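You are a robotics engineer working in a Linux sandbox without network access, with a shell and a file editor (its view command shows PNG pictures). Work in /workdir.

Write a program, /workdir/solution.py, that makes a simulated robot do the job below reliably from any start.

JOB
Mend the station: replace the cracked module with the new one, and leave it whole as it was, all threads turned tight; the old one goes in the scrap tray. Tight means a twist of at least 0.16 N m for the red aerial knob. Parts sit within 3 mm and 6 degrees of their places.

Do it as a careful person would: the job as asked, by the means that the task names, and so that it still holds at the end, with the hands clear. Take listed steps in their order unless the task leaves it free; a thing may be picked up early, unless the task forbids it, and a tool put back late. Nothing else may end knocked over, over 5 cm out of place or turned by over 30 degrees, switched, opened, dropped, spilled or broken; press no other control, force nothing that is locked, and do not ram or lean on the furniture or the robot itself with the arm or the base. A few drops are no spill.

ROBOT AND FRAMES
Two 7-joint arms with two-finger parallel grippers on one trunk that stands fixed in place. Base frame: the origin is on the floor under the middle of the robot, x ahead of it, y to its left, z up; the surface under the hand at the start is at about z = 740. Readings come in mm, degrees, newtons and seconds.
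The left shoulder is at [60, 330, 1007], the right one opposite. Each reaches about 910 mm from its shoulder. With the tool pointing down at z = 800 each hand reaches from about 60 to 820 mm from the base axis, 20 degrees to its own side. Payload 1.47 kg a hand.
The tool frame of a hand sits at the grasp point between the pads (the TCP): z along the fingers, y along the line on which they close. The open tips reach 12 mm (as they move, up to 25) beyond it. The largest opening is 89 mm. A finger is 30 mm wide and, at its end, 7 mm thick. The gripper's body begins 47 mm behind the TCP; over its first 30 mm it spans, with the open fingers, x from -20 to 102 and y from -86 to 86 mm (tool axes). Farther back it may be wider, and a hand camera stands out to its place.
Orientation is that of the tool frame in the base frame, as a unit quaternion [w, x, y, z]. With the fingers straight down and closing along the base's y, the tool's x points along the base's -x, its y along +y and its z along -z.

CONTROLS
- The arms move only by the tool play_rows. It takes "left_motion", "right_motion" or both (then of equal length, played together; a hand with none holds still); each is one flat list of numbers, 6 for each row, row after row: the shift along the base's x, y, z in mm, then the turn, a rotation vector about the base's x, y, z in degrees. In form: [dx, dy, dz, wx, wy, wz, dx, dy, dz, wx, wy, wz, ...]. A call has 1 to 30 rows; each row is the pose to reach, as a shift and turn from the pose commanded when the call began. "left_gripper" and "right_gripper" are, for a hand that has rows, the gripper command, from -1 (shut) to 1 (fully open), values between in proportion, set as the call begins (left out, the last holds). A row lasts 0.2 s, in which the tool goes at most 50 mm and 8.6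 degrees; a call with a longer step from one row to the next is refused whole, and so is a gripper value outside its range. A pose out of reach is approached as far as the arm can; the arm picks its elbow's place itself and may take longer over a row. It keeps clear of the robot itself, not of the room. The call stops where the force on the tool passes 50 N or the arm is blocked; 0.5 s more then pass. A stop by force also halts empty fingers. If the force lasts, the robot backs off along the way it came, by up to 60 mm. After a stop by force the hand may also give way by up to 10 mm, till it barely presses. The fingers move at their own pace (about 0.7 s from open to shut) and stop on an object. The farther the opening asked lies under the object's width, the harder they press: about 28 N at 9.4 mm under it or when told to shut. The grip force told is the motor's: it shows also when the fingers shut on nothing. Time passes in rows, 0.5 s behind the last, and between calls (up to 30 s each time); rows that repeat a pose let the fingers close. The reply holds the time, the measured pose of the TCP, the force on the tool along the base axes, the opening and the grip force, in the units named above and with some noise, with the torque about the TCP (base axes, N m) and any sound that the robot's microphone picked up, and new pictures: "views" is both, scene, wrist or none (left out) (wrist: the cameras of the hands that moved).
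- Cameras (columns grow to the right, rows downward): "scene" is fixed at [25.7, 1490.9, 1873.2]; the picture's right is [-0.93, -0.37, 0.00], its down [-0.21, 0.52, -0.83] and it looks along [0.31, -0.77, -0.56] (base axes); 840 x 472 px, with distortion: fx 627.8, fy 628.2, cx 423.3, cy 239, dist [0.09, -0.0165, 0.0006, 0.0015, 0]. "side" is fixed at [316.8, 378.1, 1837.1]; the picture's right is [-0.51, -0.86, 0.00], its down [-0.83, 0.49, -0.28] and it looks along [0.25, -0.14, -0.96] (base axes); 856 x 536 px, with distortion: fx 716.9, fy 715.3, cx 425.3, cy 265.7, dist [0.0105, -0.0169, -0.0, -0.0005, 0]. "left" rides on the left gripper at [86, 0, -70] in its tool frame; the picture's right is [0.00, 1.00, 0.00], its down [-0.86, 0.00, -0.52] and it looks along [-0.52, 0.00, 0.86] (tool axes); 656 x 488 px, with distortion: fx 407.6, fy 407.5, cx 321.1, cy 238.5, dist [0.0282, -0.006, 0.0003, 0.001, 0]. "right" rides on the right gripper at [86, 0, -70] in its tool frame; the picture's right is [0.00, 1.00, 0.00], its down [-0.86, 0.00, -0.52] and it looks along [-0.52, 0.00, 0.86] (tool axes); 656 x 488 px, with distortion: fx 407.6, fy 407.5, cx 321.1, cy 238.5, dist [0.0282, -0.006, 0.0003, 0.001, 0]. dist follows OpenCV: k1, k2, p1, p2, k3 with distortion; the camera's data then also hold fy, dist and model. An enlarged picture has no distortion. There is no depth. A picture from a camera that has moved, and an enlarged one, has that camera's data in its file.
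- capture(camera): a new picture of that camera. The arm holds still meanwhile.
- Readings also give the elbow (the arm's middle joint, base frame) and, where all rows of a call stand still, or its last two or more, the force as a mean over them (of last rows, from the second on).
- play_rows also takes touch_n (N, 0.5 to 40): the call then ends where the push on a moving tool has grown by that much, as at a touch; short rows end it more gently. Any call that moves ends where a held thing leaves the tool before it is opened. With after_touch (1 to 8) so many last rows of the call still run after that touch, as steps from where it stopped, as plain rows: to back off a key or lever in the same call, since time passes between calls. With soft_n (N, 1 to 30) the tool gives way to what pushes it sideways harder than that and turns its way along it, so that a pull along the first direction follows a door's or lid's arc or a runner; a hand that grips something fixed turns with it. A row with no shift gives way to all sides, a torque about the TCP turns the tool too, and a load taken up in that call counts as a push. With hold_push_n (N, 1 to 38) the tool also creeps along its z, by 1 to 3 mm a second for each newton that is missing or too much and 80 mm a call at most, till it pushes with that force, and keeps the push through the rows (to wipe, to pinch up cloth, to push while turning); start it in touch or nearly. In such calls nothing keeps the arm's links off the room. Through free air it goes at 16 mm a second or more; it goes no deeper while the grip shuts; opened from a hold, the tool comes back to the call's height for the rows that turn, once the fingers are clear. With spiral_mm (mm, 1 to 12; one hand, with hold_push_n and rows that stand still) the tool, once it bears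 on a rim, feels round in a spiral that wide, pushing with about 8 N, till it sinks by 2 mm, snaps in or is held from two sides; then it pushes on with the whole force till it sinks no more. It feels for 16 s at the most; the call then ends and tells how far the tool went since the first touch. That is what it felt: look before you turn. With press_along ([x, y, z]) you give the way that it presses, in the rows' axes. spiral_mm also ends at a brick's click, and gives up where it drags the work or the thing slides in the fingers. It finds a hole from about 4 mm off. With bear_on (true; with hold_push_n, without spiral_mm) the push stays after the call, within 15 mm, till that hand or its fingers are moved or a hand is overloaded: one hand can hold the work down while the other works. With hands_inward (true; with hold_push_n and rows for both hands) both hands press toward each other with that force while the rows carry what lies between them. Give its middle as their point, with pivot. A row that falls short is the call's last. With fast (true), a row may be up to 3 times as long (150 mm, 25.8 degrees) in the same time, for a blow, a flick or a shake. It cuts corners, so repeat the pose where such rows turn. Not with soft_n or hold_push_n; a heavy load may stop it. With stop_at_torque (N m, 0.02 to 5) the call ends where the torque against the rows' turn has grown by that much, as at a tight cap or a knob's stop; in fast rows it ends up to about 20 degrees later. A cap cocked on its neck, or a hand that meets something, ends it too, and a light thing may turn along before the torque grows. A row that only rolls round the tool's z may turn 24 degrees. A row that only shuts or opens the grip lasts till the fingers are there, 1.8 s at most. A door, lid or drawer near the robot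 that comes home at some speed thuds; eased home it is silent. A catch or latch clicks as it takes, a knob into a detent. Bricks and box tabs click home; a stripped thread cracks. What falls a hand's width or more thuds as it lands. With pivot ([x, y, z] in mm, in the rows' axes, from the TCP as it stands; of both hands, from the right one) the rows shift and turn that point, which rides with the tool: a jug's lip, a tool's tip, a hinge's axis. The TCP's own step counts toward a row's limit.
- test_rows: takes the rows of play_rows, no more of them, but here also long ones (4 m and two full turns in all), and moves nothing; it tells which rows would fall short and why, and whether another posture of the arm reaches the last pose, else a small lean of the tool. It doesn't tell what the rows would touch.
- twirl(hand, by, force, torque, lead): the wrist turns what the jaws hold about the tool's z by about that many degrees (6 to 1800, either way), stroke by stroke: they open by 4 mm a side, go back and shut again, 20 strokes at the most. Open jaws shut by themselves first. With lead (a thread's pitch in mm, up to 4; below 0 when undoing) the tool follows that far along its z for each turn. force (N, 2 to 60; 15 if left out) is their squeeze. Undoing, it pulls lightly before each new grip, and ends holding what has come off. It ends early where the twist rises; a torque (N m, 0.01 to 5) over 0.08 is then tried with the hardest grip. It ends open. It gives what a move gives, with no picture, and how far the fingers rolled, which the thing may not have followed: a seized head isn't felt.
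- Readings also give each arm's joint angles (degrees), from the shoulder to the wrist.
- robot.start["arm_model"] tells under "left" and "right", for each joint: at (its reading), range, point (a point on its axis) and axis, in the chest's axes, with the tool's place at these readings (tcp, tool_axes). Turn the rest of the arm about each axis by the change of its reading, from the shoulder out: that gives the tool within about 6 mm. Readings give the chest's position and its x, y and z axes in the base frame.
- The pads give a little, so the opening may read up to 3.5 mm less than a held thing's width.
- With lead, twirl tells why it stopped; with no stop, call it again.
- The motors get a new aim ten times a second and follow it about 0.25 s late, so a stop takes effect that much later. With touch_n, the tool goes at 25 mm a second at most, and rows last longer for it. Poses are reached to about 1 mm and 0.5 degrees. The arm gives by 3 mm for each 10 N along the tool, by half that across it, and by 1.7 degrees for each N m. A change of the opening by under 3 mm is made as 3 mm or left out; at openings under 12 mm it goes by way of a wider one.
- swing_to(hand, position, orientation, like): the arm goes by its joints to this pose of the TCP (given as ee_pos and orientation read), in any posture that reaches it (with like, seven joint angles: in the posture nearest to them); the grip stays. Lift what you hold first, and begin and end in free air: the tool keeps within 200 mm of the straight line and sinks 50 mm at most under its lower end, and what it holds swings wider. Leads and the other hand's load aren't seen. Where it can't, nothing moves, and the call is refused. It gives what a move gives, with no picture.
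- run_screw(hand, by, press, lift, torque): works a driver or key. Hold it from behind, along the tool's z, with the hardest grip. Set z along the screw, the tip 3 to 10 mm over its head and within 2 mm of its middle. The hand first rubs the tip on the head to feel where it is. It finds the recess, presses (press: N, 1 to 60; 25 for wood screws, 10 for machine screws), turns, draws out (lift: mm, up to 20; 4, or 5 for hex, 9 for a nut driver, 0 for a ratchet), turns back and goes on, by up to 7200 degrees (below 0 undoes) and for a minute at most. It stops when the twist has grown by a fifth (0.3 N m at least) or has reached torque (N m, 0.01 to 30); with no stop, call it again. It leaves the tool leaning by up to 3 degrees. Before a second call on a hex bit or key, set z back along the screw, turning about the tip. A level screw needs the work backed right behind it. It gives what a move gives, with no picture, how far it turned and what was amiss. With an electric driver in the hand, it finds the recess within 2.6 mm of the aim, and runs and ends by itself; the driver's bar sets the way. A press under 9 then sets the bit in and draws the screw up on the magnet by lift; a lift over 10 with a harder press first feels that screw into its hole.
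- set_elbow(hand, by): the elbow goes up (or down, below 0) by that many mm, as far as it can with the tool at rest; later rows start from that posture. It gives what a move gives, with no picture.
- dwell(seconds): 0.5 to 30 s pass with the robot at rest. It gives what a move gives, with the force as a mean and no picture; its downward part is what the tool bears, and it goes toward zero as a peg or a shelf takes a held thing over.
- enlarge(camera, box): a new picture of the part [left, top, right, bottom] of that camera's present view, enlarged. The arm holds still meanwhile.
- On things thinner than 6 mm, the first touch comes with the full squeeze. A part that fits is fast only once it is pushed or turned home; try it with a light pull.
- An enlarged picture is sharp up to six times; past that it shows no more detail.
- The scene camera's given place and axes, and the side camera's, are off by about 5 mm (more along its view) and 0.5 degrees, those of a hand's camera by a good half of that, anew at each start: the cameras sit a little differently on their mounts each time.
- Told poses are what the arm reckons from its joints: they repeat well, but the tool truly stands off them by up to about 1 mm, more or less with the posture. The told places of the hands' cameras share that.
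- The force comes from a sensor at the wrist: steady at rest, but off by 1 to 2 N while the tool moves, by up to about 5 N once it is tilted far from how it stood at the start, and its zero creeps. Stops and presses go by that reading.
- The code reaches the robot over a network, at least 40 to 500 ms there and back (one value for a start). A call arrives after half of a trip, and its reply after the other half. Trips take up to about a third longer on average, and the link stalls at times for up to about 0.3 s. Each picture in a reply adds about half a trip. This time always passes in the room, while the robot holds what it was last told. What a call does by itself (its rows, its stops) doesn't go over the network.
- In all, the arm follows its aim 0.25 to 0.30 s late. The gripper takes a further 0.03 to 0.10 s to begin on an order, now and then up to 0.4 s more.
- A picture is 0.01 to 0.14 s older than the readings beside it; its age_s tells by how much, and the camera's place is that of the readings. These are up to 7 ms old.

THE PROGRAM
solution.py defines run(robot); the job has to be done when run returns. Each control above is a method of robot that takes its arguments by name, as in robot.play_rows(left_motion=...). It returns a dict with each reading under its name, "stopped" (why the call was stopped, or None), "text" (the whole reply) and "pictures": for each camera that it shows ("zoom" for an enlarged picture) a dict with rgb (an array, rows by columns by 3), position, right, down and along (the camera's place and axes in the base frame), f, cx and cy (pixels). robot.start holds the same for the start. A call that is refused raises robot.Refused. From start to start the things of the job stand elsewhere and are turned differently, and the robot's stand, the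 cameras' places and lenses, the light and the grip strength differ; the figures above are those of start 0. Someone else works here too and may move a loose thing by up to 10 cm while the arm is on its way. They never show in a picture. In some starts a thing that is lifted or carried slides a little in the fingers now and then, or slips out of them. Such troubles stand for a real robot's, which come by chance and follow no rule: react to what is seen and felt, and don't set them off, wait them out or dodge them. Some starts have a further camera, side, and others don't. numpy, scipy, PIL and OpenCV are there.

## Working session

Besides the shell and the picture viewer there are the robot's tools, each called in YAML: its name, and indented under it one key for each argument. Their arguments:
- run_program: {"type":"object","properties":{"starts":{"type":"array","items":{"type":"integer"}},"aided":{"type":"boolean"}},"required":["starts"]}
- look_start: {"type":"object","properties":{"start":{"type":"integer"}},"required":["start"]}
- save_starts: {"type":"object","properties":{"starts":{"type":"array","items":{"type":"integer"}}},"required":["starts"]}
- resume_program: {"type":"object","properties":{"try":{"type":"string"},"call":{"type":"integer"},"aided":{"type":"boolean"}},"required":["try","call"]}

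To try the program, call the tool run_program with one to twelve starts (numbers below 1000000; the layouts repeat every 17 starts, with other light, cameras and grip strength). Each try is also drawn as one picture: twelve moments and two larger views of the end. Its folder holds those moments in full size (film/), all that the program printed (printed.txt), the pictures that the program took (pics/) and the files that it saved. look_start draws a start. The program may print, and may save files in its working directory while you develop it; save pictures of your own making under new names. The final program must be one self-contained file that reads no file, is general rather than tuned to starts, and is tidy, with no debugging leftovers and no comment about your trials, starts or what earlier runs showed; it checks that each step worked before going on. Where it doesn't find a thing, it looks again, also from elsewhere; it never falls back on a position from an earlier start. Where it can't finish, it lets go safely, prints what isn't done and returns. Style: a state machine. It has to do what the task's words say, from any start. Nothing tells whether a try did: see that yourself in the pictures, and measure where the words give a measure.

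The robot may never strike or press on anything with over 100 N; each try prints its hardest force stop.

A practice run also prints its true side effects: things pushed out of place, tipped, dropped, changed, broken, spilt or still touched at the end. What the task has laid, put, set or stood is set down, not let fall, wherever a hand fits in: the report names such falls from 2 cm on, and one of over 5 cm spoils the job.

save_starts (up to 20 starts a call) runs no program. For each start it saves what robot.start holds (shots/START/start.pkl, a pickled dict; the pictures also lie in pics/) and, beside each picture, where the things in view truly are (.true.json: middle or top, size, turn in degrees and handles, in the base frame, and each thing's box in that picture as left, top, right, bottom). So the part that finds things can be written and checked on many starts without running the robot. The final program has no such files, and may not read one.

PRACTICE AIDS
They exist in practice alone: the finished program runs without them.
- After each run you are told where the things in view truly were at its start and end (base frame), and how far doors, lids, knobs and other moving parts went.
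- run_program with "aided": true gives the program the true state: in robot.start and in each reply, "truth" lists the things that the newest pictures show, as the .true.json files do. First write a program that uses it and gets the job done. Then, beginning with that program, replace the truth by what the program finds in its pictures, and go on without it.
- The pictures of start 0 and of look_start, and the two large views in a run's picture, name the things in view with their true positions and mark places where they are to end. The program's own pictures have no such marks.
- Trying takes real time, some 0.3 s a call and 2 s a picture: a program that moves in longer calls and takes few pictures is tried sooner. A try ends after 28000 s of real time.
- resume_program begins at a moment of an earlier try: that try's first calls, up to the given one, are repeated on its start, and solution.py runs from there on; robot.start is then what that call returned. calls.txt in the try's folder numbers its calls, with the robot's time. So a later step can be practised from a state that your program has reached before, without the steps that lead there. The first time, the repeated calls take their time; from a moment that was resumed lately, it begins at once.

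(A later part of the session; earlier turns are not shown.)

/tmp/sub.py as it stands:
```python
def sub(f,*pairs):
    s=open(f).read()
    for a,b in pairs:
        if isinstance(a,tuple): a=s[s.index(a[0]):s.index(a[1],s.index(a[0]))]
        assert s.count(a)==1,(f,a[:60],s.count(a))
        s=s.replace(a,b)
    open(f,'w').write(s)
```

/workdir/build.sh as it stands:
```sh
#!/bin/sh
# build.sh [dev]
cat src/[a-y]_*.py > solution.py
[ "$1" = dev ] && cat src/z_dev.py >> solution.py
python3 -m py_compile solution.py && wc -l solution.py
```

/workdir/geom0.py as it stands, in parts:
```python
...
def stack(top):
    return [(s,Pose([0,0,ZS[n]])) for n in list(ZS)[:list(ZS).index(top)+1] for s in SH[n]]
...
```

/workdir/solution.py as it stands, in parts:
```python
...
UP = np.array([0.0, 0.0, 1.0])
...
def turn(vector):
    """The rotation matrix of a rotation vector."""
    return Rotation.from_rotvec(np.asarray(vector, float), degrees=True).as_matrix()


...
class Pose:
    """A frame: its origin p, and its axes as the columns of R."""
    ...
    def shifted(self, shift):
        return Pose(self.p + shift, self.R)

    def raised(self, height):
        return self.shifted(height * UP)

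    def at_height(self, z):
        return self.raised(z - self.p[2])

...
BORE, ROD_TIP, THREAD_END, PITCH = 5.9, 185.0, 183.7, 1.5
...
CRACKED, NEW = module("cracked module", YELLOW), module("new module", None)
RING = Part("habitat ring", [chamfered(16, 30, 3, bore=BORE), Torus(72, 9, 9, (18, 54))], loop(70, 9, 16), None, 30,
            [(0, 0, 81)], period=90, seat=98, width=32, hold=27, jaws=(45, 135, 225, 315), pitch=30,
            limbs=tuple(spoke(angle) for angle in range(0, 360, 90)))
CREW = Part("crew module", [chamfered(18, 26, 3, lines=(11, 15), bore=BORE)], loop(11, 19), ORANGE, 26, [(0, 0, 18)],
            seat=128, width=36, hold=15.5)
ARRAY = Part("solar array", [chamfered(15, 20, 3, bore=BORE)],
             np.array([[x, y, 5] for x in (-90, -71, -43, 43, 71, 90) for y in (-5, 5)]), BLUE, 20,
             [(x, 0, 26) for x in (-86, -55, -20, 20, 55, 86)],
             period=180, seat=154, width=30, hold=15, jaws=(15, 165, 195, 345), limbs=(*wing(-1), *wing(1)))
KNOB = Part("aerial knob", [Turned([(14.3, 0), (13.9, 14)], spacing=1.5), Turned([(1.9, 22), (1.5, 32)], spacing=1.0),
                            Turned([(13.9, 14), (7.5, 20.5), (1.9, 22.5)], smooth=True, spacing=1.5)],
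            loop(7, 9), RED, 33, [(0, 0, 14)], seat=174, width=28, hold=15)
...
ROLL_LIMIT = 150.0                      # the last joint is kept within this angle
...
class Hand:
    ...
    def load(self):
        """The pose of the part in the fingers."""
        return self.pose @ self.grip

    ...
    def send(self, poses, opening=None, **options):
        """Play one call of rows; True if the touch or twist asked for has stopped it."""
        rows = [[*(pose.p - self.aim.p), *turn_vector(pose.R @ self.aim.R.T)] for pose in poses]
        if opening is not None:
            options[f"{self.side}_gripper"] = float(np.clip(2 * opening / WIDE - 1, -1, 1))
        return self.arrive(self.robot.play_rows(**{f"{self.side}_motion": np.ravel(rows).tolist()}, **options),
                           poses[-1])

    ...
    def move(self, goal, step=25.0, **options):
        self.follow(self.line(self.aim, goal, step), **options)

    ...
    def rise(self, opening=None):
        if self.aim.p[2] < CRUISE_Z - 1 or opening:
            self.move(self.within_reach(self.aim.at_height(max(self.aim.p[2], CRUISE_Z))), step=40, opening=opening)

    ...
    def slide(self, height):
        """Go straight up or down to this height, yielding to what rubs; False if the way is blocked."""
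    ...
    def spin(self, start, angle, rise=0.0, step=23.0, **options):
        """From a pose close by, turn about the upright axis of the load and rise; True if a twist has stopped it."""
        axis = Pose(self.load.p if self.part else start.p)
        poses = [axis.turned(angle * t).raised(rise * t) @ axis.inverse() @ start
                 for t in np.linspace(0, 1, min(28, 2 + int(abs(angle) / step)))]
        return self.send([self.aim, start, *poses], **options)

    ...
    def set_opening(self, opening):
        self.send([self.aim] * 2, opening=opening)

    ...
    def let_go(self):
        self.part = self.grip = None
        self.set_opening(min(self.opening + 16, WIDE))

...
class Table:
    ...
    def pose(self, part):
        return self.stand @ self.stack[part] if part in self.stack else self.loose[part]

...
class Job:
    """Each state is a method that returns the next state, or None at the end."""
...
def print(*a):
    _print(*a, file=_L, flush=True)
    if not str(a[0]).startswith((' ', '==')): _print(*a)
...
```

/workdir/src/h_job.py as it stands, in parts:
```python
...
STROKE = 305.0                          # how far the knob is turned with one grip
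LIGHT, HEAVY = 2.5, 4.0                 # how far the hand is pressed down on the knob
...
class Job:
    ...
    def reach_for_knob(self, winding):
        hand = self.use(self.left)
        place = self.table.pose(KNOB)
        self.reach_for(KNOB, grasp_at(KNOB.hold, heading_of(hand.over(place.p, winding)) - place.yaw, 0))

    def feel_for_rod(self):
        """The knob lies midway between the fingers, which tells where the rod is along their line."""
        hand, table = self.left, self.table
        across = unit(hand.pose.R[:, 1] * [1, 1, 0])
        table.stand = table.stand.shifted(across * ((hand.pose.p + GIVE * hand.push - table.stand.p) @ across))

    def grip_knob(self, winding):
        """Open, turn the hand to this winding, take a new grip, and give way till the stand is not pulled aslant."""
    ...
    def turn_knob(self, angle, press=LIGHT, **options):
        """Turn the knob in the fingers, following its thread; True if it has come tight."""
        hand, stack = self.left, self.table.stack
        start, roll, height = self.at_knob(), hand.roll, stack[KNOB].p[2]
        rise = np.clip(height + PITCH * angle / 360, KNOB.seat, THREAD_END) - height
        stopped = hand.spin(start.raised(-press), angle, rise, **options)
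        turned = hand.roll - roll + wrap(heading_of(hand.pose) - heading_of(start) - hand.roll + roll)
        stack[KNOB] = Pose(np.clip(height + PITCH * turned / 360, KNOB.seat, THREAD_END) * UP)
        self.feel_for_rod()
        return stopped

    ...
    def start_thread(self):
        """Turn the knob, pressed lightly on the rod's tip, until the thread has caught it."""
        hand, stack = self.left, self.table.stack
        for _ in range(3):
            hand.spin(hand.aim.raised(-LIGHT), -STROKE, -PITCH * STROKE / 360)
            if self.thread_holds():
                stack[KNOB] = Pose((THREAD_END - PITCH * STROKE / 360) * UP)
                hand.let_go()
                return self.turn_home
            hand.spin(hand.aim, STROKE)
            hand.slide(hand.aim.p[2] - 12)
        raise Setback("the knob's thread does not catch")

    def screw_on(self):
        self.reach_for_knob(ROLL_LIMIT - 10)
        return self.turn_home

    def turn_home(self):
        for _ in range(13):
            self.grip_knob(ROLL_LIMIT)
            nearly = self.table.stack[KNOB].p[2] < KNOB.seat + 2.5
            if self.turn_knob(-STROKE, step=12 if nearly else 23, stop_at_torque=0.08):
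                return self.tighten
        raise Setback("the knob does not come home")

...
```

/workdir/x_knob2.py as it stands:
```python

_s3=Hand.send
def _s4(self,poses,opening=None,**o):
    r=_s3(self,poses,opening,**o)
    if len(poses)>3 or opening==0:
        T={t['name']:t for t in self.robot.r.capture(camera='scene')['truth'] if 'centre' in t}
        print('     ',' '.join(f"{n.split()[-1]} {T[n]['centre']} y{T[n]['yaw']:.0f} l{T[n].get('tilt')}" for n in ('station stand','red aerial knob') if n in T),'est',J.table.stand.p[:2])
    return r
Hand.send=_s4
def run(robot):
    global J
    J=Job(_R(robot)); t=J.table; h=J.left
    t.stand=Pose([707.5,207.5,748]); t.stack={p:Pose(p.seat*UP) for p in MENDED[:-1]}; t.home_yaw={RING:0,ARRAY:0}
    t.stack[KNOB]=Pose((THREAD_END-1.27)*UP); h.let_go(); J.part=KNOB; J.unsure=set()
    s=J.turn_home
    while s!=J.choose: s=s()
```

```bash
cd /workdir; python3 - <<'E'
exec(open('/tmp/sub.py').read())
sub('src/h_job.py',
('''                stack[KNOB] = Pose((THREAD_END - PITCH * STROKE / 360) * UP)
                hand.let_go()
''','''                table.stand = Pose(hand.load.p).at_height(table.stand.p[2])
                table.stack[KNOB] = Pose((THREAD_END - PITCH * STROKE / 360) * UP)
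                hand.let_go()
'''),
('''        hand, stack = self.left, self.table.stack
        for _ in range(3):
            hand.spin(hand.aim.raised(-LIGHT)''','''        hand, table = self.left, self.table
        for _ in range(3):
            hand.spin(hand.aim.raised(-LIGHT)'''),
('''    def turn_home(self):
        for _ in range(13):
''','''    def turn_home(self):
        self.grip_knob(ROLL_LIMIT - 90)
        for _ in range(13):
'''),
('''        self.reach_for_knob(ROLL_LIMIT - 10)
''','''        self.reach_for_knob(ROLL_LIMIT - 90)
'''))
E
sed -i 's/h.let_go(); J.part=KNOB/h.aim=h.aim.shifted([-1.2,-3.9,1.8]); h.let_go(); J.part=KNOB/' x_knob2.py
grep -n "table.stand.R\|stand.yaw" src/*.py | head; ./build.sh dev; cat x_knob2.py >> solution.py
```

```text
1811 solution.py
```

resume_program:
  try: "031_start111"
  call: 277
  aided: true

```text
start 111: the program ran to its end; ended at 823 s after 65 calls; force stops 0; side effects: none; picture: runs/041_start111/film.png
truly, at the start (base frame, mm): station stand middle [709.0, 210.0, 840.0], turned -60.0 degrees; engine module middle [709.0, 210.0, 795.0], turned -60.0 degrees; new module middle [491.0, 62.0, 760.0], turned 45.0 degrees; habitat ring middle [709.0, 210.0, 860.0], turned -60.0 degrees; crew module middle [709.0, 210.0, 889.0], turned -60.0 degrees; solar array middle [709.0, 210.0, 912.0], turned -60.0 degrees; red aerial knob middle [709.0, 210.0, 938.0], turned -60.0 degrees; cracked module middle [709.0, 210.0, 826.0], turned -60.0 degrees; scrap tray top [634.0, -82.0, 752.0], turned -94.0 degrees; scrap tray middle [634.0, -82.0, 761.0], turned -94.0 degrees
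truly, at the end (base frame, mm): station stand middle [710.0, 213.0, 840.0], turned -64.0 degrees; engine module middle [710.0, 213.0, 795.0], turned -64.0 degrees; new module middle [711.0, 213.0, 826.0], turned 41.0 degrees; habitat ring middle [711.0, 213.0, 859.0], turned -64.0 degrees; crew module middle [711.0, 213.0, 889.0], turned -64.0 degrees; solar array middle [711.0, 213.0, 912.0], turned -64.0 degrees; red aerial knob middle [710.0, 213.0, 938.0], turned 83.0 degrees; cracked module middle [639.0, -79.0, 772.0], turned -65.0 degrees; scrap tray top [634.0, -82.0, 752.0], turned -94.0 degrees; station board middle [687.0, 205.0, 744.0], turned -94.0 degrees; station leaflet middle [987.0, 203.0, 873.0], turned -89.0 degrees; scrap tray middle [634.0, -82.0, 761.0], turned -94.0 degrees
The knob is turned to 0.27 N m
```

```bash
cd /workdir; sed -E 's/J\[[^]]*\] s[0-9]+ //' runs/041_start111/log.txt | grep -v "l3  @" | cut -c1-110 | head -48; grep -c "l3  @" runs/041_start111/log.txt
```

```text
  #1 l2  @709.8 212.8 955.4 e 1.2 3.8 -1.3 h5 w42.4 P -1.9 -2.7 2.2 T-0.01  
== turn_home aerial knob t=687 call 1
  #2 l13  @708.0 208.6 957.0 e 0.5 1.1 -0.4 h-143 w50.4 P -2.4 -2.4 2.2 T-0.01  
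      stand [710.0, 213.0, 840.0] y-64 l0 knob [710.0, 213.0, 945.0] y170 l0 est [707.5 207.5]
  #3 l2  @707.0 209.1 957.7 e -0.5 1.6 0.3 h-143 w27.2 P -2.4 1.5 0.3 T-0.01  
      stand [710.0, 213.0, 841.0] y-64 l0 knob [711.0, 212.0, 945.0] y170 l0 est [707.5 207.5]
  #8 l8  @706.0 209.4 957.3 e 0.1 -0.3 -0.1 h-42 w50.4 P 0.0 -0.1 0.2 T-0.01  
      stand [710.0, 213.0, 840.0] y-64 l0 knob [710.0, 213.0, 945.0] y171 l0 est [705.87 209.68]
  #9 l2  @707.8 212.7 958.7 e 1.9 3.0 1.3 h-42 w27.9 P 2.3 2.5 1.1 T-0.01  
      stand [709.0, 213.0, 841.0] y-64 l1 knob [708.0, 212.0, 945.0] y171 l1 est [705.87 209.68]
  #16 l17 stop_0.08 @709.1 212.9 957.3 e -0.6 -1.1 3.6 h13 w27.9 P -1.0 1.0 6.6 T0.02  
      stand [710.0, 213.0, 840.0] y-64 l0 knob [710.0, 213.0, 944.0] y-134 l0 est [709.72 213.99]
  #17 l16  @710.4 213.8 955.7 e 0.5 0.5 -0.5 h-52 w50.1 P 0.1 -0.1 -0.1 T-0.01  
      stand [710.0, 213.0, 840.0] y-64 l0 knob [710.0, 213.0, 944.0] y-134 l0 est [709.89 213.27]
  #18 l2  @710.1 213.4 955.8 e 0.2 0.1 -0.4 h-52 w27.6 P -0.2 0.0 0.0 T-0.02  
      stand [710.0, 213.0, 840.0] y-64 l0 knob [710.0, 213.0, 944.0] y-134 l0 est [709.89 213.27]
  #19 l17 stop_0.08 @709.8 213.1 955.1 e -0.3 -0.3 2.7 h3 w27.6 P -1.3 -0.8 4.0 T0.01  
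      stand [710.0, 213.0, 840.0] y-64 l0 knob [710.0, 213.0, 943.0] y-78 l0 est [710.07 213.41]
  #20 l17  @710.0 213.0 954.7 e -0.1 -0.0 -0.2 h-52 w49.7 P -0.3 -0.2 -0.1 T0.0  
      stand [710.0, 213.0, 840.0] y-64 l0 knob [710.0, 213.0, 943.0] y-78 l0 est [710.08 213.  ]
  #21 l2  @710.2 213.1 954.9 e 0.1 0.1 0.0 h-53 w27.9 P 1.0 0.6 0.2 T-0.01  
      stand [710.0, 213.0, 840.0] y-64 l0 knob [710.0, 213.0, 943.0] y-78 l0 est [710.08 213.  ]
  #23 l17 stop_0.08 @710.0 213.1 953.7 e -0.0 0.2 2.6 h3 w27.9 P -1.4 -0.6 4.8 T0.02  
      stand [710.0, 213.0, 840.0] y-64 l0 knob [710.0, 213.0, 942.0] y-23 l0 est [710.01 212.95]
  #24 l17  @709.7 213.0 953.7 e -0.3 -0.0 0.1 h-53 w50.1 P 0.1 0.4 0.0 T-0.01  
      stand [710.0, 213.0, 840.0] y-64 l0 knob [710.0, 213.0, 942.0] y-23 l0 est [710.01 213.02]
  #25 l2  @710.0 213.3 953.7 e -0.0 0.3 0.1 h-53 w27.9 P 0.0 -0.2 0.3 T0.0  
      stand [710.0, 213.0, 840.0] y-64 l0 knob [710.0, 213.0, 942.0] y-23 l0 est [710.01 213.02]
  #26 l17 stop_0.08 @709.7 212.9 952.5 e -0.4 -0.2 2.7 h2 w27.9 P -1.6 0.5 3.8 T0.0  
      stand [710.0, 213.0, 840.0] y-64 l0 knob [710.0, 213.0, 941.0] y33 l0 est [710.12 213.1 ]
  #27 l17  @710.1 213.7 952.5 e -0.0 0.7 0.2 h-53 w50.1 P 0.2 0.1 -0.4 T-0.01  
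      stand [710.0, 213.0, 840.0] y-64 l0 knob [710.0, 213.0, 941.0] y33 l0 est [710.13 213.  ]
  #28 l2  @709.9 213.4 952.3 e -0.2 0.4 -0.0 h-53 w27.9 P 0.0 -0.3 0.3 T0.0  
      stand [710.0, 213.0, 840.0] y-64 l0 knob [710.0, 213.0, 941.0] y33 l0 est [710.13 213.  ]
  #29 l17 stop_0.08 @709.7 213.1 951.2 e -0.5 0.1 2.6 h2 w27.9 P -1.0 -0.2 4.7 T0.02  
      stand [710.0, 213.0, 840.0] y-64 l0 knob [710.0, 213.0, 940.0] y88 l0 est [710.15 213.02]
  #30 l17  @710.0 213.1 950.7 e -0.2 0.0 -0.4 h-53 w50.1 P -0.1 -0.2 0.2 T0.0  
      stand [710.0, 213.0, 840.0] y-64 l0 knob [710.0, 213.0, 940.0] y88 l0 est [710.15 213.09]
  #31 l2  @710.2 213.4 950.8 e 0.0 0.3 -0.3 h-53 w27.6 P 1.0 0.3 0.3 T0.0  
      stand [710.0, 213.0, 840.0] y-64 l0 knob [710.0, 213.0, 940.0] y88 l0 est [710.15 213.09]
  #32 l29 stop_0.08 @710.0 213.1 950.1 e -0.4 -0.2 2.8 h2 w27.6 P -1.4 0.2 3.8 T0.03  
      stand [710.0, 213.0, 840.0] y-64 l0 knob [710.0, 213.0, 938.0] y142 l0 est [710.45 213.32]
  #33 l17  @710.5 213.4 949.9 e 0.0 0.2 0.1 h-53 w49.7 P -0.3 -0.2 0.4 T0.0  
      stand [710.0, 213.0, 840.0] y-64 l0 knob [710.0, 213.0, 938.0] y142 l0 est [710.45 213.15]
  #34 l2  @710.4 213.0 949.9 e -0.1 -0.2 0.1 h-53 w26.8 P -0.8 -0.1 -0.3 T0.01  
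      stand [710.0, 213.0, 840.0] y-64 l0 knob [710.0, 213.0, 938.0] y142 l0 est [710.45 213.15]
  #35 l29 stop_0.08 @710.3 212.9 949.8 e 0.0 -0.1 3.3 h-87 w26.8 P -0.2 0.2 0.0 T-0.02 stopped in row 8 (left 
      stand [710.0, 213.0, 840.0] y-64 l0 knob [710.0, 213.0, 938.0] y108 l0 est [710.26 213.01]
11
```

```bash
cd /workdir; grep -l "slipped\|held thing left" runs/*/log.txt runs/*/printed.txt 2>/dev/null; f=$(grep -l "held thing left" runs/*/log.txt | head -1); grep -B6 -A4 "held thing left" $f | cut -c1-200; cat runs/031_start1*/printed.txt | grep -i setback | sed -E 's/[0-9.]+/N/g' | cut -c1-120 | sort | uniq -c
```

```text
runs/028_start7/log.txt
runs/028_start7/printed.txt
  #296 l6  @709.9 324.8 829.5 e -0.2 0.2 -0.5 h-163 J[0, 43, 0, 77, 0, 59, 17] s70 w88.8 P -0.1 0.3 0.3 T-0.01  
  view 46 (call 297) 
    fit v46 solar1 q0.78 p0.5 @711.2 324.6 748.6 y-178.0 l0.3 mv 1.1 0.0 0.6 r -0.0 0.3 -0.1 | T 1.3 1.6 0.6 y0.0 l0
  #298 l1  @711.4 324.2 810.2 e 0.0 -0.5 -0.4 h-163 J[0, 45, 0, 76, 0, 58, 17] s69 w50.0 P 0.1 -0.6 0.0 T0.0  
  #299 l8 touch3 @711.8 324.5 775.2 e 0.4 -0.2 -0.4 h-163 J[0, 48, 0, 77, 0, 54, 17] s71 w50.0 P 0.1 -0.2 0.6 T-0.01  
  #300 l2  @711.7 324.5 775.4 e 0.3 -0.2 -0.2 h-163 J[0, 48, 0, 77, 0, 54, 17] s71 w28.8 P 0.1 -0.4 0.7 T-0.01  
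  #301 l4  @711.9 324.8 831.3 e 0.5 0.1 0.7 h-163 J[0, 44, 0, 75, 0, 60, 17] s67 w0.0 P 0.0 -0.5 0.0 T-0.01 stopped in row 4 (left hand): the held thing left the tool; the commanded pose is now the me
Setback in fetch_for_rod: the solar array has slipped out of the fingers
== recover solar array t=652 call 301
  #302 l2  @711.9 324.8 831.1 e 0.0 0.0 -0.2 h-163 J[0, 44, 0, 75, 0, 60, 17] s67 w30.0 P 0.2 -0.4 0.0 T-0.01  
  #303 l6  @700.5 324.8 1054.8 e 0.6 -0.1 -0.2 h-163 J[0, 40, 0, 43, 0, 95, 17] s11 w30.0 P 0.4 -0.4 -0.1 T-0.01  
```

```bash
cd /workdir; cat > x_drop.py <<'E'

import os as _os, random as _rnd
_PLAN = {}
def _plan(robot):
    rng = _rnd.Random(int(robot.start['pictures']['left']['rgb'].astype(int).sum()))
    opts = [(p, 0, k) for p in (KNOB, ARRAY, CREW, RING, CRACKED) for k in ('mid', 'here')] + [(p, 1, k) for p in (KNOB, ARRAY, CREW, RING, NEW) for k in ('here', 'high')] + [(p, 1, 'tumble') for p in (KNOB, CREW, NEW)] * 3 + [(CRACKED, 0, 'away')] * 2
    opts = [o for o in opts if o[:3] != (KNOB, 0, 'mid')]
    rng.shuffle(opts)
    for p, n, k in opts:
        if len(_PLAN) < 3 and all(q[0] is not p for q in _PLAN): _PLAN[p, n] = k
    print('PLAN', [(p.name, n, k) for (p, n), k in _PLAN.items()])
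def _lose(h, k):
    print('DROP', h.part.name, k, h.load.p.astype(int))
    h.set_opening(min(89, h.opening + 14)); h.send([h.aim] * 3); h.set_opening(0)
_do = Job.draw_off
def _do2(self):
    h = self.hand; k = _PLAN.get((h.part, 0))
    if k == 'mid':
        del _PLAN[h.part, 0]; h.slide(h.pose.p[2] + 25)
        h.set_opening(min(89, h.opening + 14)); h.slide(h.pose.p[2] + 20); print('DROP mid', h.part.name); h.set_opening(0)
    _do(self)
    if k == 'here': del _PLAN[h.part, 0]; _lose(h, k)
    if k == 'away':
        del _PLAN[h.part, 0]; h.rise(); h.move(h.aim.shifted([-170, 0, 0])); h.move(h.aim.raised(-130)); _tumble(h); _lose(h, k)
Job.draw_off = _do2
def _tumble(h):
    ang = 55 if abs(h.aim.R[2, 2]) > 0.9 else -55
    h.move(Pose(h.aim.p + [0, 0, 20], h.aim.R @ turn([0, -ang, 0])))
_tk = Job.take
def _tk2(self, part):
    loose = part in self.table.loose; _tk(self, part); h = self.hand
    k = _PLAN.pop((part, 1), None) if loose else None
    if k == 'high': h.rise()
    if k == 'tumble': _tumble(h)
    if k: _lose(h, k)
Job.take = _tk2
_run0 = run
def run(robot):
    _plan(robot); _run0(robot)
E
./build.sh dev; cat x_drop.py >> solution.py; python3 -m py_compile solution.py
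```

```text
1811 solution.py
```

run_program:
  starts: [200,201,202,203,204,205,206,207,208,209,210,211]
  aided: true

```text
start 200: the program ran to its end; ended at 1037 s after 470 calls; force stops 0; side effects: none; picture: runs/042_start200/film.png
truly, at the start (base frame, mm): station stand middle [595.0, -5.0, 840.0], turned -142.0 degrees; engine module middle [595.0, -5.0, 795.0], turned -142.0 degrees; new module middle [456.0, -96.0, 768.0], turned 69.0 degrees; habitat ring middle [595.0, -5.0, 860.0], turned -142.0 degrees; crew module middle [595.0, -5.0, 889.0], turned -142.0 degrees; solar array middle [595.0, -5.0, 912.0], turned -142.0 degrees; red aerial knob middle [595.0, -5.0, 938.0], turned -142.0 degrees; cracked module middle [595.0, -5.0, 826.0], turned -142.0 degrees; scrap tray top [556.0, -178.0, 752.0], turned -94.0 degrees
truly, at the end (base frame, mm): station stand middle [595.0, -5.0, 840.0], turned -142.0 degrees; engine module middle [596.0, -5.0, 795.0], turned -142.0 degrees; new module middle [595.0, -5.0, 826.0], turned 98.0 degrees; habitat ring middle [595.0, -5.0, 859.0], turned -141.0 degrees; crew module middle [595.0, -5.0, 889.0], turned -141.0 degrees; solar array middle [595.0, -5.0, 912.0], turned -141.0 degrees; red aerial knob middle [595.0, -5.0, 938.0], turned 43.0 degrees; cracked module middle [556.0, -178.0, 772.0], turned -131.0 degrees; scrap tray top [556.0, -177.0, 752.0], turned -94.0 degrees
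PLAN [('solar array', 1, 'here'), ('habitat ring', 1, 'here'), ('cracked module', 0, 'away')]
DROP cracked module away [435  24 920]
Setback in take_off: the cracked module has slipped out of the fingers
Setback in fetch_to_move: no hand can get at the cracked module
DROP habitat ring here [589 175 802]
Setback in fetch_for_rod: the habitat ring has slipped out of the fingers
DROP solar array here [379 250 794]
Setback in fetch_for_rod: the solar array has slipped out of the fingers
Setback in fetch_for_rod: the fingers have met something on the way to the aerial knob
The knob is turned to 0.27 N m
The station is mended
END robot time 1037.4 real 1607.912850856781 calls 470

start 201: the program ran to its end; ended at 816 s after 419 calls; force stops 0; side effects: none; picture: runs/042_start201/film.png
truly, at the start (base frame, mm): station stand middle [690.0, 64.0, 840.0], turned -117.0 degrees; engine module middle [690.0, 64.0, 795.0], turned -117.0 degrees; new module middle [421.0, -22.0, 760.0], turned -2.0 degrees; habitat ring middle [690.0, 64.0, 860.0], turned -117.0 degrees; crew module middle [690.0, 64.0, 889.0], turned -117.0 degrees; solar array middle [690.0, 64.0, 912.0], turned -117.0 degrees; red aerial knob middle [690.0, 64.0, 938.0], turned -117.0 degrees; cracked module middle [690.0, 64.0, 826.0], turned -117.0 degrees; scrap tray top [625.0, -190.0, 752.0], turned -90.0 degrees
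truly, at the end (base frame, mm): station stand middle [690.0, 64.0, 840.0], turned -117.0 degrees; engine module middle [690.0, 64.0, 795.0], turned -117.0 degrees; new module middle [421.0, -22.0, 760.0], turned -2.0 degrees; habitat ring middle [690.0, 64.0, 859.0], turned -117.0 degrees; crew module middle [690.0, 64.0, 889.0], turned -117.0 degrees; solar array middle [395.0, 221.0, 750.0], turned -117.0 degrees; red aerial knob middle [440.0, 146.0, 756.0], turned -154.0 degrees; cracked module middle [690.0, 64.0, 826.0], turned -117.0 degrees; scrap tray top [625.0, -190.0, 752.0], turned -90.0 degrees
PLAN [('crew module', 1, 'here'), ('aerial knob', 1, 'tumble'), ('new module', 1, 'tumble')]
Setback in take_off: the crew module is out of reach
Setback in take_off: the crew module is out of reach
Setback in take_off: the crew module is out of reach
Setback in take_off: the crew module is out of reach
Setback in take_off: the crew module is out of reach
Setback in take_off: the crew module is out of reach
Setback in take_off: the crew module is out of reach
Setback in take_off: the crew module is out of reach
Setback in take_off: the crew module is out of reach
Setback in take_off: the crew module is out of reach
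Setback in take_off: the crew module is out of reach
Setback in take_off: the crew module is out of reach
Setback in take_off: the crew module is out of reach
Setback in take_off: the crew module is out of reach
Setback in take_off: the crew module is out of reach
Not done: the new module is not in its place; the solar array is not in its place; the aerial knob is not in its place; the parts on the stand do not all sit right; the cracked module is not in the tray; the knob is not turned tight
END robot time 816.3 real 1324.4293122291565 calls 419

start 202: the program ran to its end; ended at 1045 s after 424 calls; force stops 0; side effects: none; picture: runs/042_start202/film.png
truly, at the start (base frame, mm): station stand middle [606.0, 2.0, 840.0], turned -87.0 degrees; engine module middle [606.0, 2.0, 795.0], turned -87.0 degrees; new module middle [574.0, 147.0, 768.0], turned 130.0 degrees; habitat ring middle [606.0, 2.0, 859.0], turned -87.0 degrees; crew module middle [606.0, 2.0, 889.0], turned -87.0 degrees; solar array middle [606.0, 2.0, 912.0], turned -87.0 degrees; red aerial knob middle [606.0, 2.0, 938.0], turned -87.0 degrees; cracked module middle [606.0, 2.0, 826.0], turned -87.0 degrees; scrap tray top [516.0, -177.0, 752.0], turned 175.0 degrees; scrap tray middle [516.0, -177.0, 761.0], turned 175.0 degrees
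truly, at the end (base frame, mm): station stand middle [606.0, 2.0, 840.0], turned -87.0 degrees; engine module middle [606.0, 2.0, 795.0], turned -87.0 degrees; new module middle [607.0, 2.0, 826.0], turned 134.0 degrees; habitat ring middle [607.0, 1.0, 859.0], turned -87.0 degrees; crew module middle [607.0, 2.0, 889.0], turned -136.0 degrees; solar array middle [607.0, 2.0, 912.0], turned -87.0 degrees; red aerial knob middle [606.0, 2.0, 938.0], turned 77.0 degrees; cracked module middle [517.0, -178.0, 772.0], turned -87.0 degrees; scrap tray top [516.0, -177.0, 752.0], turned 175.0 degrees
PLAN [('new module', 1, 'here'), ('crew module', 1, 'tumble'), ('solar array', 0, 'mid')]
DROP mid solar array
Setback in take_off: the solar array has slipped out of the fingers
DROP new module here [574 148 803]
Setback in fetch_for_rod: the new module has slipped out of the fingers
DROP crew module tumble [410 318 826]
Setback in fetch_for_rod: the crew module has slipped out of the fingers
The knob is turned to 0.27 N m
The station is mended
END robot time 1044.4 real 1413.2818810939789 calls 424

start 203: the program ran to its end; ended at 974 s after 428 calls; force stops 0; side effects: none; picture: runs/042_start203/film.png
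truly, at the start (base frame, mm): station stand middle [661.0, 163.0, 840.0], turned -74.0 degrees; engine module middle [661.0, 163.0, 795.0], turned -74.0 degrees; new module middle [486.0, -118.0, 765.0], turned -30.0 degrees; habitat ring middle [661.0, 163.0, 860.0], turned -74.0 degrees; crew module middle [661.0, 163.0, 889.0], turned -74.0 degrees; solar array middle [661.0, 163.0, 912.0], turned -74.0 degrees; red aerial knob middle [661.0, 163.0, 938.0], turned -74.0 degrees; cracked module middle [661.0, 163.0, 826.0], turned -74.0 degrees; scrap tray top [601.0, -159.0, 752.0], turned 0.0 degrees
truly, at the end (base frame, mm): station stand middle [661.0, 162.0, 840.0], turned -76.0 degrees; engine module middle [661.0, 162.0, 795.0], turned -76.0 degrees; new module middle [661.0, 162.0, 826.0], turned 141.0 degrees; habitat ring middle [661.0, 163.0, 859.0], turned -76.0 degrees; crew module middle [661.0, 162.0, 889.0], turned 16.0 degrees; solar array middle [661.0, 162.0, 912.0], turned -76.0 degrees; red aerial knob middle [661.0, 162.0, 938.0], turned 28.0 degrees; cracked module middle [601.0, -158.0, 772.0], turned -80.0 degrees; scrap tray top [601.0, -159.0, 752.0], turned 0.0 degrees
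PLAN [('crew module', 1, 'tumble'), ('cracked module', 0, 'mid'), ('new module', 1, 'tumble')]
DROP mid cracked module
Setback in take_off: the cracked module has slipped out of the fingers
DROP new module tumble [411 -87 823]
Setback in fetch_for_rod: the new module has slipped out of the fingers
DROP crew module tumble [429 230 825]
Setback in fetch_for_rod: the crew module has slipped out of the fingers
The knob is turned to 0.27 N m
The station is mended
END robot time 974.4 real 1406.0513370037079 calls 428

start 204: the program ran to its end; ended at 861 s after 442 calls; force stops 0; side effects: none; picture: runs/042_start204/film.png
truly, at the start (base frame, mm): station stand middle [615.0, 272.0, 840.0], turned -93.0 degrees; engine module middle [615.0, 272.0, 795.0], turned -93.0 degrees; new module middle [461.0, 126.0, 768.0], turned -102.0 degrees; habitat ring middle [615.0, 272.0, 860.0], turned -93.0 degrees; crew module middle [615.0, 272.0, 889.0], turned -93.0 degrees; solar array middle [615.0, 272.0, 912.0], turned -93.0 degrees; red aerial knob middle [615.0, 272.0, 938.0], turned -93.0 degrees; cracked module middle [615.0, 272.0, 826.0], turned -93.0 degrees; scrap tray top [569.0, -28.0, 752.0], turned -89.0 degrees
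truly, at the end (base frame, mm): station stand middle [615.0, 272.0, 840.0], turned -93.0 degrees; engine module middle [616.0, 272.0, 795.0], turned -92.0 degrees; new module middle [615.0, 272.0, 826.0], turned -102.0 degrees; habitat ring middle [680.0, 99.0, 762.0], turned 162.0 degrees; crew module middle [620.0, 504.0, 761.0], turned -86.0 degrees; solar array middle [516.0, 460.0, 758.0], turned -93.0 degrees; red aerial knob middle [427.0, 290.0, 750.0], turned -53.0 degrees; cracked module middle [570.0, -30.0, 772.0], turned -93.0 degrees; scrap tray top [569.0, -29.0, 752.0], turned -89.0 degrees
PLAN [('aerial knob', 1, 'here'), ('solar array', 0, 'mid'), ('habitat ring', 0, 'mid')]
DROP mid solar array
Setback in take_off: the solar array has slipped out of the fingers
DROP mid habitat ring
Setback in take_off: the habitat ring has slipped out of the fingers
DROP aerial knob here [378 281 795]
Setback in fetch_for_rod: the aerial knob has slipped out of the fingers
Setback in fetch_to_move: no hand can get at the aerial knob
Setback in fetch_to_move: no hand can get at the aerial knob
Setback in fetch_to_move: no hand can get at the aerial knob
Setback in fetch_to_move: no hand can get at the aerial knob
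Setback in fetch_to_move: no hand can get at the aerial knob
Setback in fetch_to_move: no hand can get at the aerial knob
Setback in fetch_to_move: no hand can get at the aerial knob
Setback in fetch_to_move: no hand can get at the aerial knob
Setback in fetch_to_move: no hand can get at the aerial knob
Setback in fetch_to_move: no hand can get at the aerial knob
Setback in fetch_to_move: no hand can get at the aerial knob
Setback in fetch_to_move: no hand can get at the aerial knob
Not done: the habitat ring is not in its place; the crew module is not in its place; the solar array is not in its place; the aerial knob is not in its place; the knob is not turned tight
END robot time 860.7 real 1209.8041820526123 calls 438

start 205: the program ran to its end; ended at 1218 s after 512 calls; force stops 0; side effects: none; picture: runs/042_start205/film.png
truly, at the start (base frame, mm): station stand middle [561.0, 235.0, 840.0], turned -134.0 degrees; engine module middle [561.0, 235.0, 795.0], turned -134.0 degrees; new module middle [567.0, -20.0, 768.0], turned 91.0 degrees; habitat ring middle [561.0, 235.0, 859.0], turned -134.0 degrees; crew module middle [561.0, 235.0, 889.0], turned -134.0 degrees; solar array middle [561.0, 235.0, 912.0], turned -134.0 degrees; red aerial knob middle [561.0, 235.0, 938.0], turned -134.0 degrees; cracked module middle [561.0, 235.0, 826.0], turned -134.0 degrees; scrap tray top [566.0, -143.0, 752.0], turned -91.0 degrees; scrap tray middle [566.0, -143.0, 761.0], turned -91.0 degrees
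truly, at the end (base frame, mm): station stand middle [562.0, 235.0, 840.0], turned -134.0 degrees; engine module middle [562.0, 235.0, 795.0], turned -134.0 degrees; new module middle [561.0, 235.0, 826.0], turned 29.0 degrees; habitat ring middle [562.0, 235.0, 859.0], turned -134.0 degrees; crew module middle [562.0, 235.0, 889.0], turned -135.0 degrees; solar array middle [562.0, 236.0, 912.0], turned -135.0 degrees; red aerial knob middle [562.0, 235.0, 938.0], turned 77.0 degrees; cracked module middle [567.0, -146.0, 772.0], turned 98.0 degrees; scrap tray top [566.0, -143.0, 752.0], turned -91.0 degrees
PLAN [('aerial knob', 1, 'high'), ('new module', 1, 'tumble'), ('cracked module', 0, 'away')]
DROP cracked module away [390 264 920]
Setback in take_off: the cracked module has slipped out of the fingers
Setback in fetch_to_move: no hand can get at the cracked module
Setback in fetch_to_move: no hand can get at the cracked module
Setback in fetch_to_move: no hand can get at the cracked module
Setback in fetch_to_move: no hand can get at the cracked module
Setback in fetch_to_move: no hand can get at the cracked module
DROP new module tumble [561   9 830]
Setback in fetch_for_rod: the new module has slipped out of the fingers
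DROP aerial knob high [ 335  191 1028]
Setback in fetch_for_rod: the aerial knob has slipped out of the fingers
Setback in fetch_to_move: no hand can get at the aerial knob
The knob is turned to 0.27 N m
The station is mended
END robot time 1218.2 real 1630.057811498642 calls 511

start 206: the program ran to its end; ended at 898 s after 407 calls; force stops 0; side effects: none; picture: runs/042_start206/film.png
truly, at the start (base frame, mm): station stand middle [550.0, 320.0, 840.0], turned -67.0 degrees; engine module middle [550.0, 320.0, 795.0], turned -67.0 degrees; new module middle [379.0, 34.0, 760.0], turned -33.0 degrees; habitat ring middle [550.0, 320.0, 859.0], turned -67.0 degrees; crew module middle [550.0, 320.0, 889.0], turned -67.0 degrees; solar array middle [550.0, 320.0, 912.0], turned -67.0 degrees; red aerial knob middle [550.0, 320.0, 938.0], turned -67.0 degrees; cracked module middle [550.0, 320.0, 826.0], turned -67.0 degrees; scrap tray top [571.0, -12.0, 752.0], turned -88.0 degrees; scrap tray middle [571.0, -12.0, 761.0], turned -88.0 degrees
truly, at the end (base frame, mm): station stand middle [550.0, 319.0, 840.0], turned -67.0 degrees; engine module middle [550.0, 319.0, 795.0], turned -67.0 degrees; new module middle [550.0, 319.0, 826.0], turned -65.0 degrees; habitat ring middle [550.0, 319.0, 859.0], turned -67.0 degrees; crew module middle [550.0, 319.0, 889.0], turned -68.0 degrees; solar array middle [550.0, 319.0, 912.0], turned -67.0 degrees; red aerial knob middle [550.0, 319.0, 938.0], turned 77.0 degrees; cracked module middle [576.0, -5.0, 772.0], turned -66.0 degrees; scrap tray top [571.0, -12.0, 752.0], turned -88.0 degrees
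PLAN [('aerial knob', 1, 'here'), ('crew module', 0, 'mid'), ('new module', 1, 'tumble')]
DROP mid crew module
Setback in take_off: the crew module has slipped out of the fingers
DROP new module tumble [350  19 823]
Setback in fetch_for_rod: the new module has slipped out of the fingers
DROP aerial knob here [363 461 794]
Setback in fetch_for_rod: the aerial knob has slipped out of the fingers
The knob is turned to 0.27 N m
The station is mended
END robot time 897.7 real 1316.5487372875214 calls 407

start 207: the program ran to its end; ended at 980 s after 437 calls; force stops 0; side effects: none; picture: runs/042_start207/film.png
truly, at the start (base frame, mm): station stand middle [606.0, 121.0, 840.0], turned -67.0 degrees; engine module middle [606.0, 121.0, 795.0], turned -67.0 degrees; new module middle [477.0, -34.0, 765.0], turned 28.0 degrees; habitat ring middle [606.0, 121.0, 859.0], turned -67.0 degrees; crew module middle [606.0, 121.0, 889.0], turned -67.0 degrees; solar array middle [606.0, 121.0, 912.0], turned -67.0 degrees; red aerial knob middle [606.0, 121.0, 938.0], turned -67.0 degrees; cracked module middle [606.0, 121.0, 826.0], turned -67.0 degrees; scrap tray top [621.0, -122.0, 752.0], turned -87.0 degrees
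truly, at the end (base frame, mm): station stand middle [606.0, 121.0, 840.0], turned -67.0 degrees; engine module middle [606.0, 121.0, 795.0], turned -67.0 degrees; new module middle [606.0, 121.0, 826.0], turned 15.0 degrees; habitat ring middle [606.0, 121.0, 859.0], turned -67.0 degrees; crew module middle [606.0, 121.0, 889.0], turned -14.0 degrees; solar array middle [606.0, 122.0, 912.0], turned -67.0 degrees; red aerial knob middle [606.0, 121.0, 938.0], turned 63.0 degrees; cracked module middle [621.0, -122.0, 772.0], turned -66.0 degrees; scrap tray top [621.0, -122.0, 752.0], turned -87.0 degrees
PLAN [('habitat ring', 1, 'here'), ('new module', 1, 'high'), ('crew module', 1, 'tumble')]
DROP new module high [ 414  -20 1021]
Setback in fetch_for_rod: the new module has slipped out of the fingers
DROP habitat ring here [605 294 802]
Setback in fetch_for_rod: the habitat ring has slipped out of the fingers
DROP crew module tumble [373 106 826]
Setback in fetch_for_rod: the crew module has slipped out of the fingers
The knob is turned to 0.27 N m
The station is mended
END robot time 979.6 real 1546.2352304458618 calls 437

start 208: the program ran to its end; ended at 1017 s after 440 calls; force stops 0; side effects: none; picture: runs/042_start208/film.png
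truly, at the start (base frame, mm): station stand middle [592.0, 94.0, 840.0], turned -68.0 degrees; engine module middle [592.0, 94.0, 795.0], turned -68.0 degrees; new module middle [527.0, -53.0, 768.0], turned 99.0 degrees; habitat ring middle [592.0, 94.0, 860.0], turned -68.0 degrees; crew module middle [592.0, 94.0, 889.0], turned -68.0 degrees; solar array middle [592.0, 94.0, 912.0], turned -68.0 degrees; red aerial knob middle [592.0, 94.0, 938.0], turned -68.0 degrees; cracked module middle [592.0, 94.0, 826.0], turned -68.0 degrees; scrap tray top [551.0, -171.0, 752.0], turned -90.0 degrees; scrap tray middle [551.0, -171.0, 761.0], turned -90.0 degrees; station board middle [587.0, 119.0, 744.0], turned -90.0 degrees
truly, at the end (base frame, mm): station stand middle [592.0, 95.0, 840.0], turned -68.0 degrees; engine module middle [592.0, 95.0, 795.0], turned -68.0 degrees; new module middle [593.0, 95.0, 826.0], turned 4.0 degrees; habitat ring middle [593.0, 95.0, 859.0], turned -69.0 degrees; crew module middle [593.0, 95.0, 889.0], turned 176.0 degrees; solar array middle [593.0, 95.0, 912.0], turned -69.0 degrees; red aerial knob middle [592.0, 95.0, 938.0], turned -11.0 degrees; cracked module middle [553.0, -172.0, 772.0], turned -68.0 degrees; scrap tray top [551.0, -171.0, 752.0], turned -90.0 degrees
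PLAN [('solar array', 1, 'here'), ('crew module', 1, 'tumble'), ('new module', 1, 'tumble')]
DROP new module tumble [495 -53 831]
Setback in fetch_for_rod: the new module has slipped out of the fingers
DROP crew module tumble [354 215 827]
Setback in fetch_for_rod: the crew module has slipped out of the fingers
DROP solar array here [350 -18 794]
Setback in fetch_for_rod: the solar array has slipped out of the fingers
The knob is turned to 0.27 N m
The station is mended
END robot time 1016.4 real 1442.38875746727 calls 438

start 209: the program ran to its end; ended at 984 s after 440 calls; force stops 0; side effects: none; picture: runs/042_start209/film.png
truly, at the start (base frame, mm): station stand middle [640.0, 268.0, 840.0], turned -46.0 degrees; engine module middle [640.0, 268.0, 795.0], turned -46.0 degrees; new module middle [504.0, 55.0, 768.0], turned 141.0 degrees; habitat ring middle [640.0, 268.0, 859.0], turned -46.0 degrees; crew module middle [640.0, 268.0, 889.0], turned -46.0 degrees; solar array middle [640.0, 268.0, 912.0], turned -46.0 degrees; red aerial knob middle [640.0, 268.0, 938.0], turned -46.0 degrees; cracked module middle [640.0, 268.0, 826.0], turned -46.0 degrees; scrap tray top [609.0, -111.0, 752.0], turned -92.0 degrees
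truly, at the end (base frame, mm): station stand middle [640.0, 268.0, 840.0], turned -47.0 degrees; engine module middle [640.0, 268.0, 795.0], turned -47.0 degrees; new module middle [641.0, 268.0, 826.0], turned 143.0 degrees; habitat ring middle [641.0, 268.0, 859.0], turned -47.0 degrees; crew module middle [641.0, 268.0, 889.0], turned 35.0 degrees; solar array middle [641.0, 268.0, 912.0], turned -47.0 degrees; red aerial knob middle [640.0, 268.0, 938.0], turned -161.0 degrees; cracked module middle [609.0, -112.0, 772.0], turned -46.0 degrees; scrap tray top [609.0, -111.0, 752.0], turned -92.0 degrees
PLAN [('new module', 1, 'here'), ('crew module', 1, 'tumble'), ('aerial knob', 1, 'tumble')]
DROP new module here [503  53 802]
Setback in fetch_for_rod: the new module has slipped out of the fingers
Setback in thread_on: the station is not as it was
DROP crew module tumble [421 334 827]
Setback in fetch_for_rod: the crew module has slipped out of the fingers
DROP aerial knob tumble [401 287 826]
Setback in fetch_for_rod: the aerial knob has slipped out of the fingers
The knob is turned to 0.27 N m
The station is mended
END robot time 983.8 real 1437.9098317623138 calls 440

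start 210: the program ran to its end; ended at 911 s after 413 calls; force stops 0; side effects: none; picture: runs/042_start210/film.png
truly, at the start (base frame, mm): station stand middle [563.0, 133.0, 840.0], turned -47.0 degrees; engine module middle [563.0, 133.0, 795.0], turned -47.0 degrees; new module middle [608.0, -1.0, 768.0], turned 78.0 degrees; habitat ring middle [563.0, 133.0, 859.0], turned -47.0 degrees; crew module middle [563.0, 133.0, 889.0], turned -47.0 degrees; solar array middle [563.0, 133.0, 912.0], turned -47.0 degrees; red aerial knob middle [563.0, 133.0, 938.0], turned -47.0 degrees; cracked module middle [563.0, 133.0, 826.0], turned -47.0 degrees; scrap tray top [621.0, -181.0, 752.0], turned -88.0 degrees
truly, at the end (base frame, mm): station stand middle [563.0, 132.0, 840.0], turned -47.0 degrees; engine module middle [563.0, 132.0, 795.0], turned -47.0 degrees; new module middle [564.0, 132.0, 826.0], turned 77.0 degrees; habitat ring middle [563.0, 132.0, 859.0], turned -47.0 degrees; crew module middle [564.0, 132.0, 889.0], turned -47.0 degrees; solar array middle [563.0, 132.0, 912.0], turned -47.0 degrees; red aerial knob middle [563.0, 132.0, 938.0], turned -37.0 degrees; cracked module middle [621.0, -178.0, 772.0], turned -47.0 degrees; scrap tray top [621.0, -181.0, 752.0], turned -88.0 degrees
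PLAN [('aerial knob', 1, 'here'), ('solar array', 0, 'mid'), ('habitat ring', 0, 'here')]
DROP mid solar array
Setback in take_off: the solar array has slipped out of the fingers
DROP habitat ring here [563 134 945]
Setback in take_off: the habitat ring has slipped out of the fingers
DROP aerial knob here [333 100 795]
Setback in fetch_for_rod: the aerial knob has slipped out of the fingers
The knob is turned to 0.27 N m
The station is mended
END robot time 910.5 real 1307.1513121128082 calls 413

start 211: the program ran to its end; ended at 1113 s after 450 calls; force stops 0; side effects: none; picture: runs/042_start211/film.png
truly, at the start (base frame, mm): station stand middle [705.0, 106.0, 840.0], turned -106.0 degrees; engine module middle [705.0, 106.0, 795.0], turned -106.0 degrees; new module middle [606.0, -136.0, 768.0], turned -14.0 degrees; habitat ring middle [705.0, 106.0, 859.0], turned -106.0 degrees; crew module middle [705.0, 106.0, 889.0], turned -106.0 degrees; solar array middle [705.0, 106.0, 912.0], turned -106.0 degrees; red aerial knob middle [705.0, 106.0, 938.0], turned -106.0 degrees; cracked module middle [705.0, 106.0, 826.0], turned -106.0 degrees; scrap tray top [716.0, -242.0, 752.0], turned -87.0 degrees
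truly, at the end (base frame, mm): station stand middle [704.0, 107.0, 840.0], turned -105.0 degrees; engine module middle [704.0, 107.0, 795.0], turned -105.0 degrees; new module middle [705.0, 107.0, 826.0], turned -15.0 degrees; habitat ring middle [705.0, 107.0, 859.0], turned -105.0 degrees; crew module middle [705.0, 107.0, 889.0], turned 15.0 degrees; solar array middle [705.0, 107.0, 912.0], turned -106.0 degrees; red aerial knob middle [704.0, 107.0, 938.0], turned 67.0 degrees; cracked module middle [717.0, -242.0, 772.0], turned -116.0 degrees; scrap tray top [716.0, -242.0, 752.0], turned -87.0 degrees
PLAN [('solar array', 0, 'here'), ('habitat ring', 1, 'here'), ('crew module', 0, 'mid')]
DROP solar array here [705 105 944]
Setback in take_off: the solar array has slipped out of the fingers
DROP mid crew module
Setback in take_off: the crew module has slipped out of the fingers
DROP habitat ring here [441 -34 795]
Setback in fetch_for_rod: the habitat ring has slipped out of the fingers
The knob is turned to 0.27 N m
The station is mended
END robot time 1113.3 real 1515.9622185230255 calls 450
```

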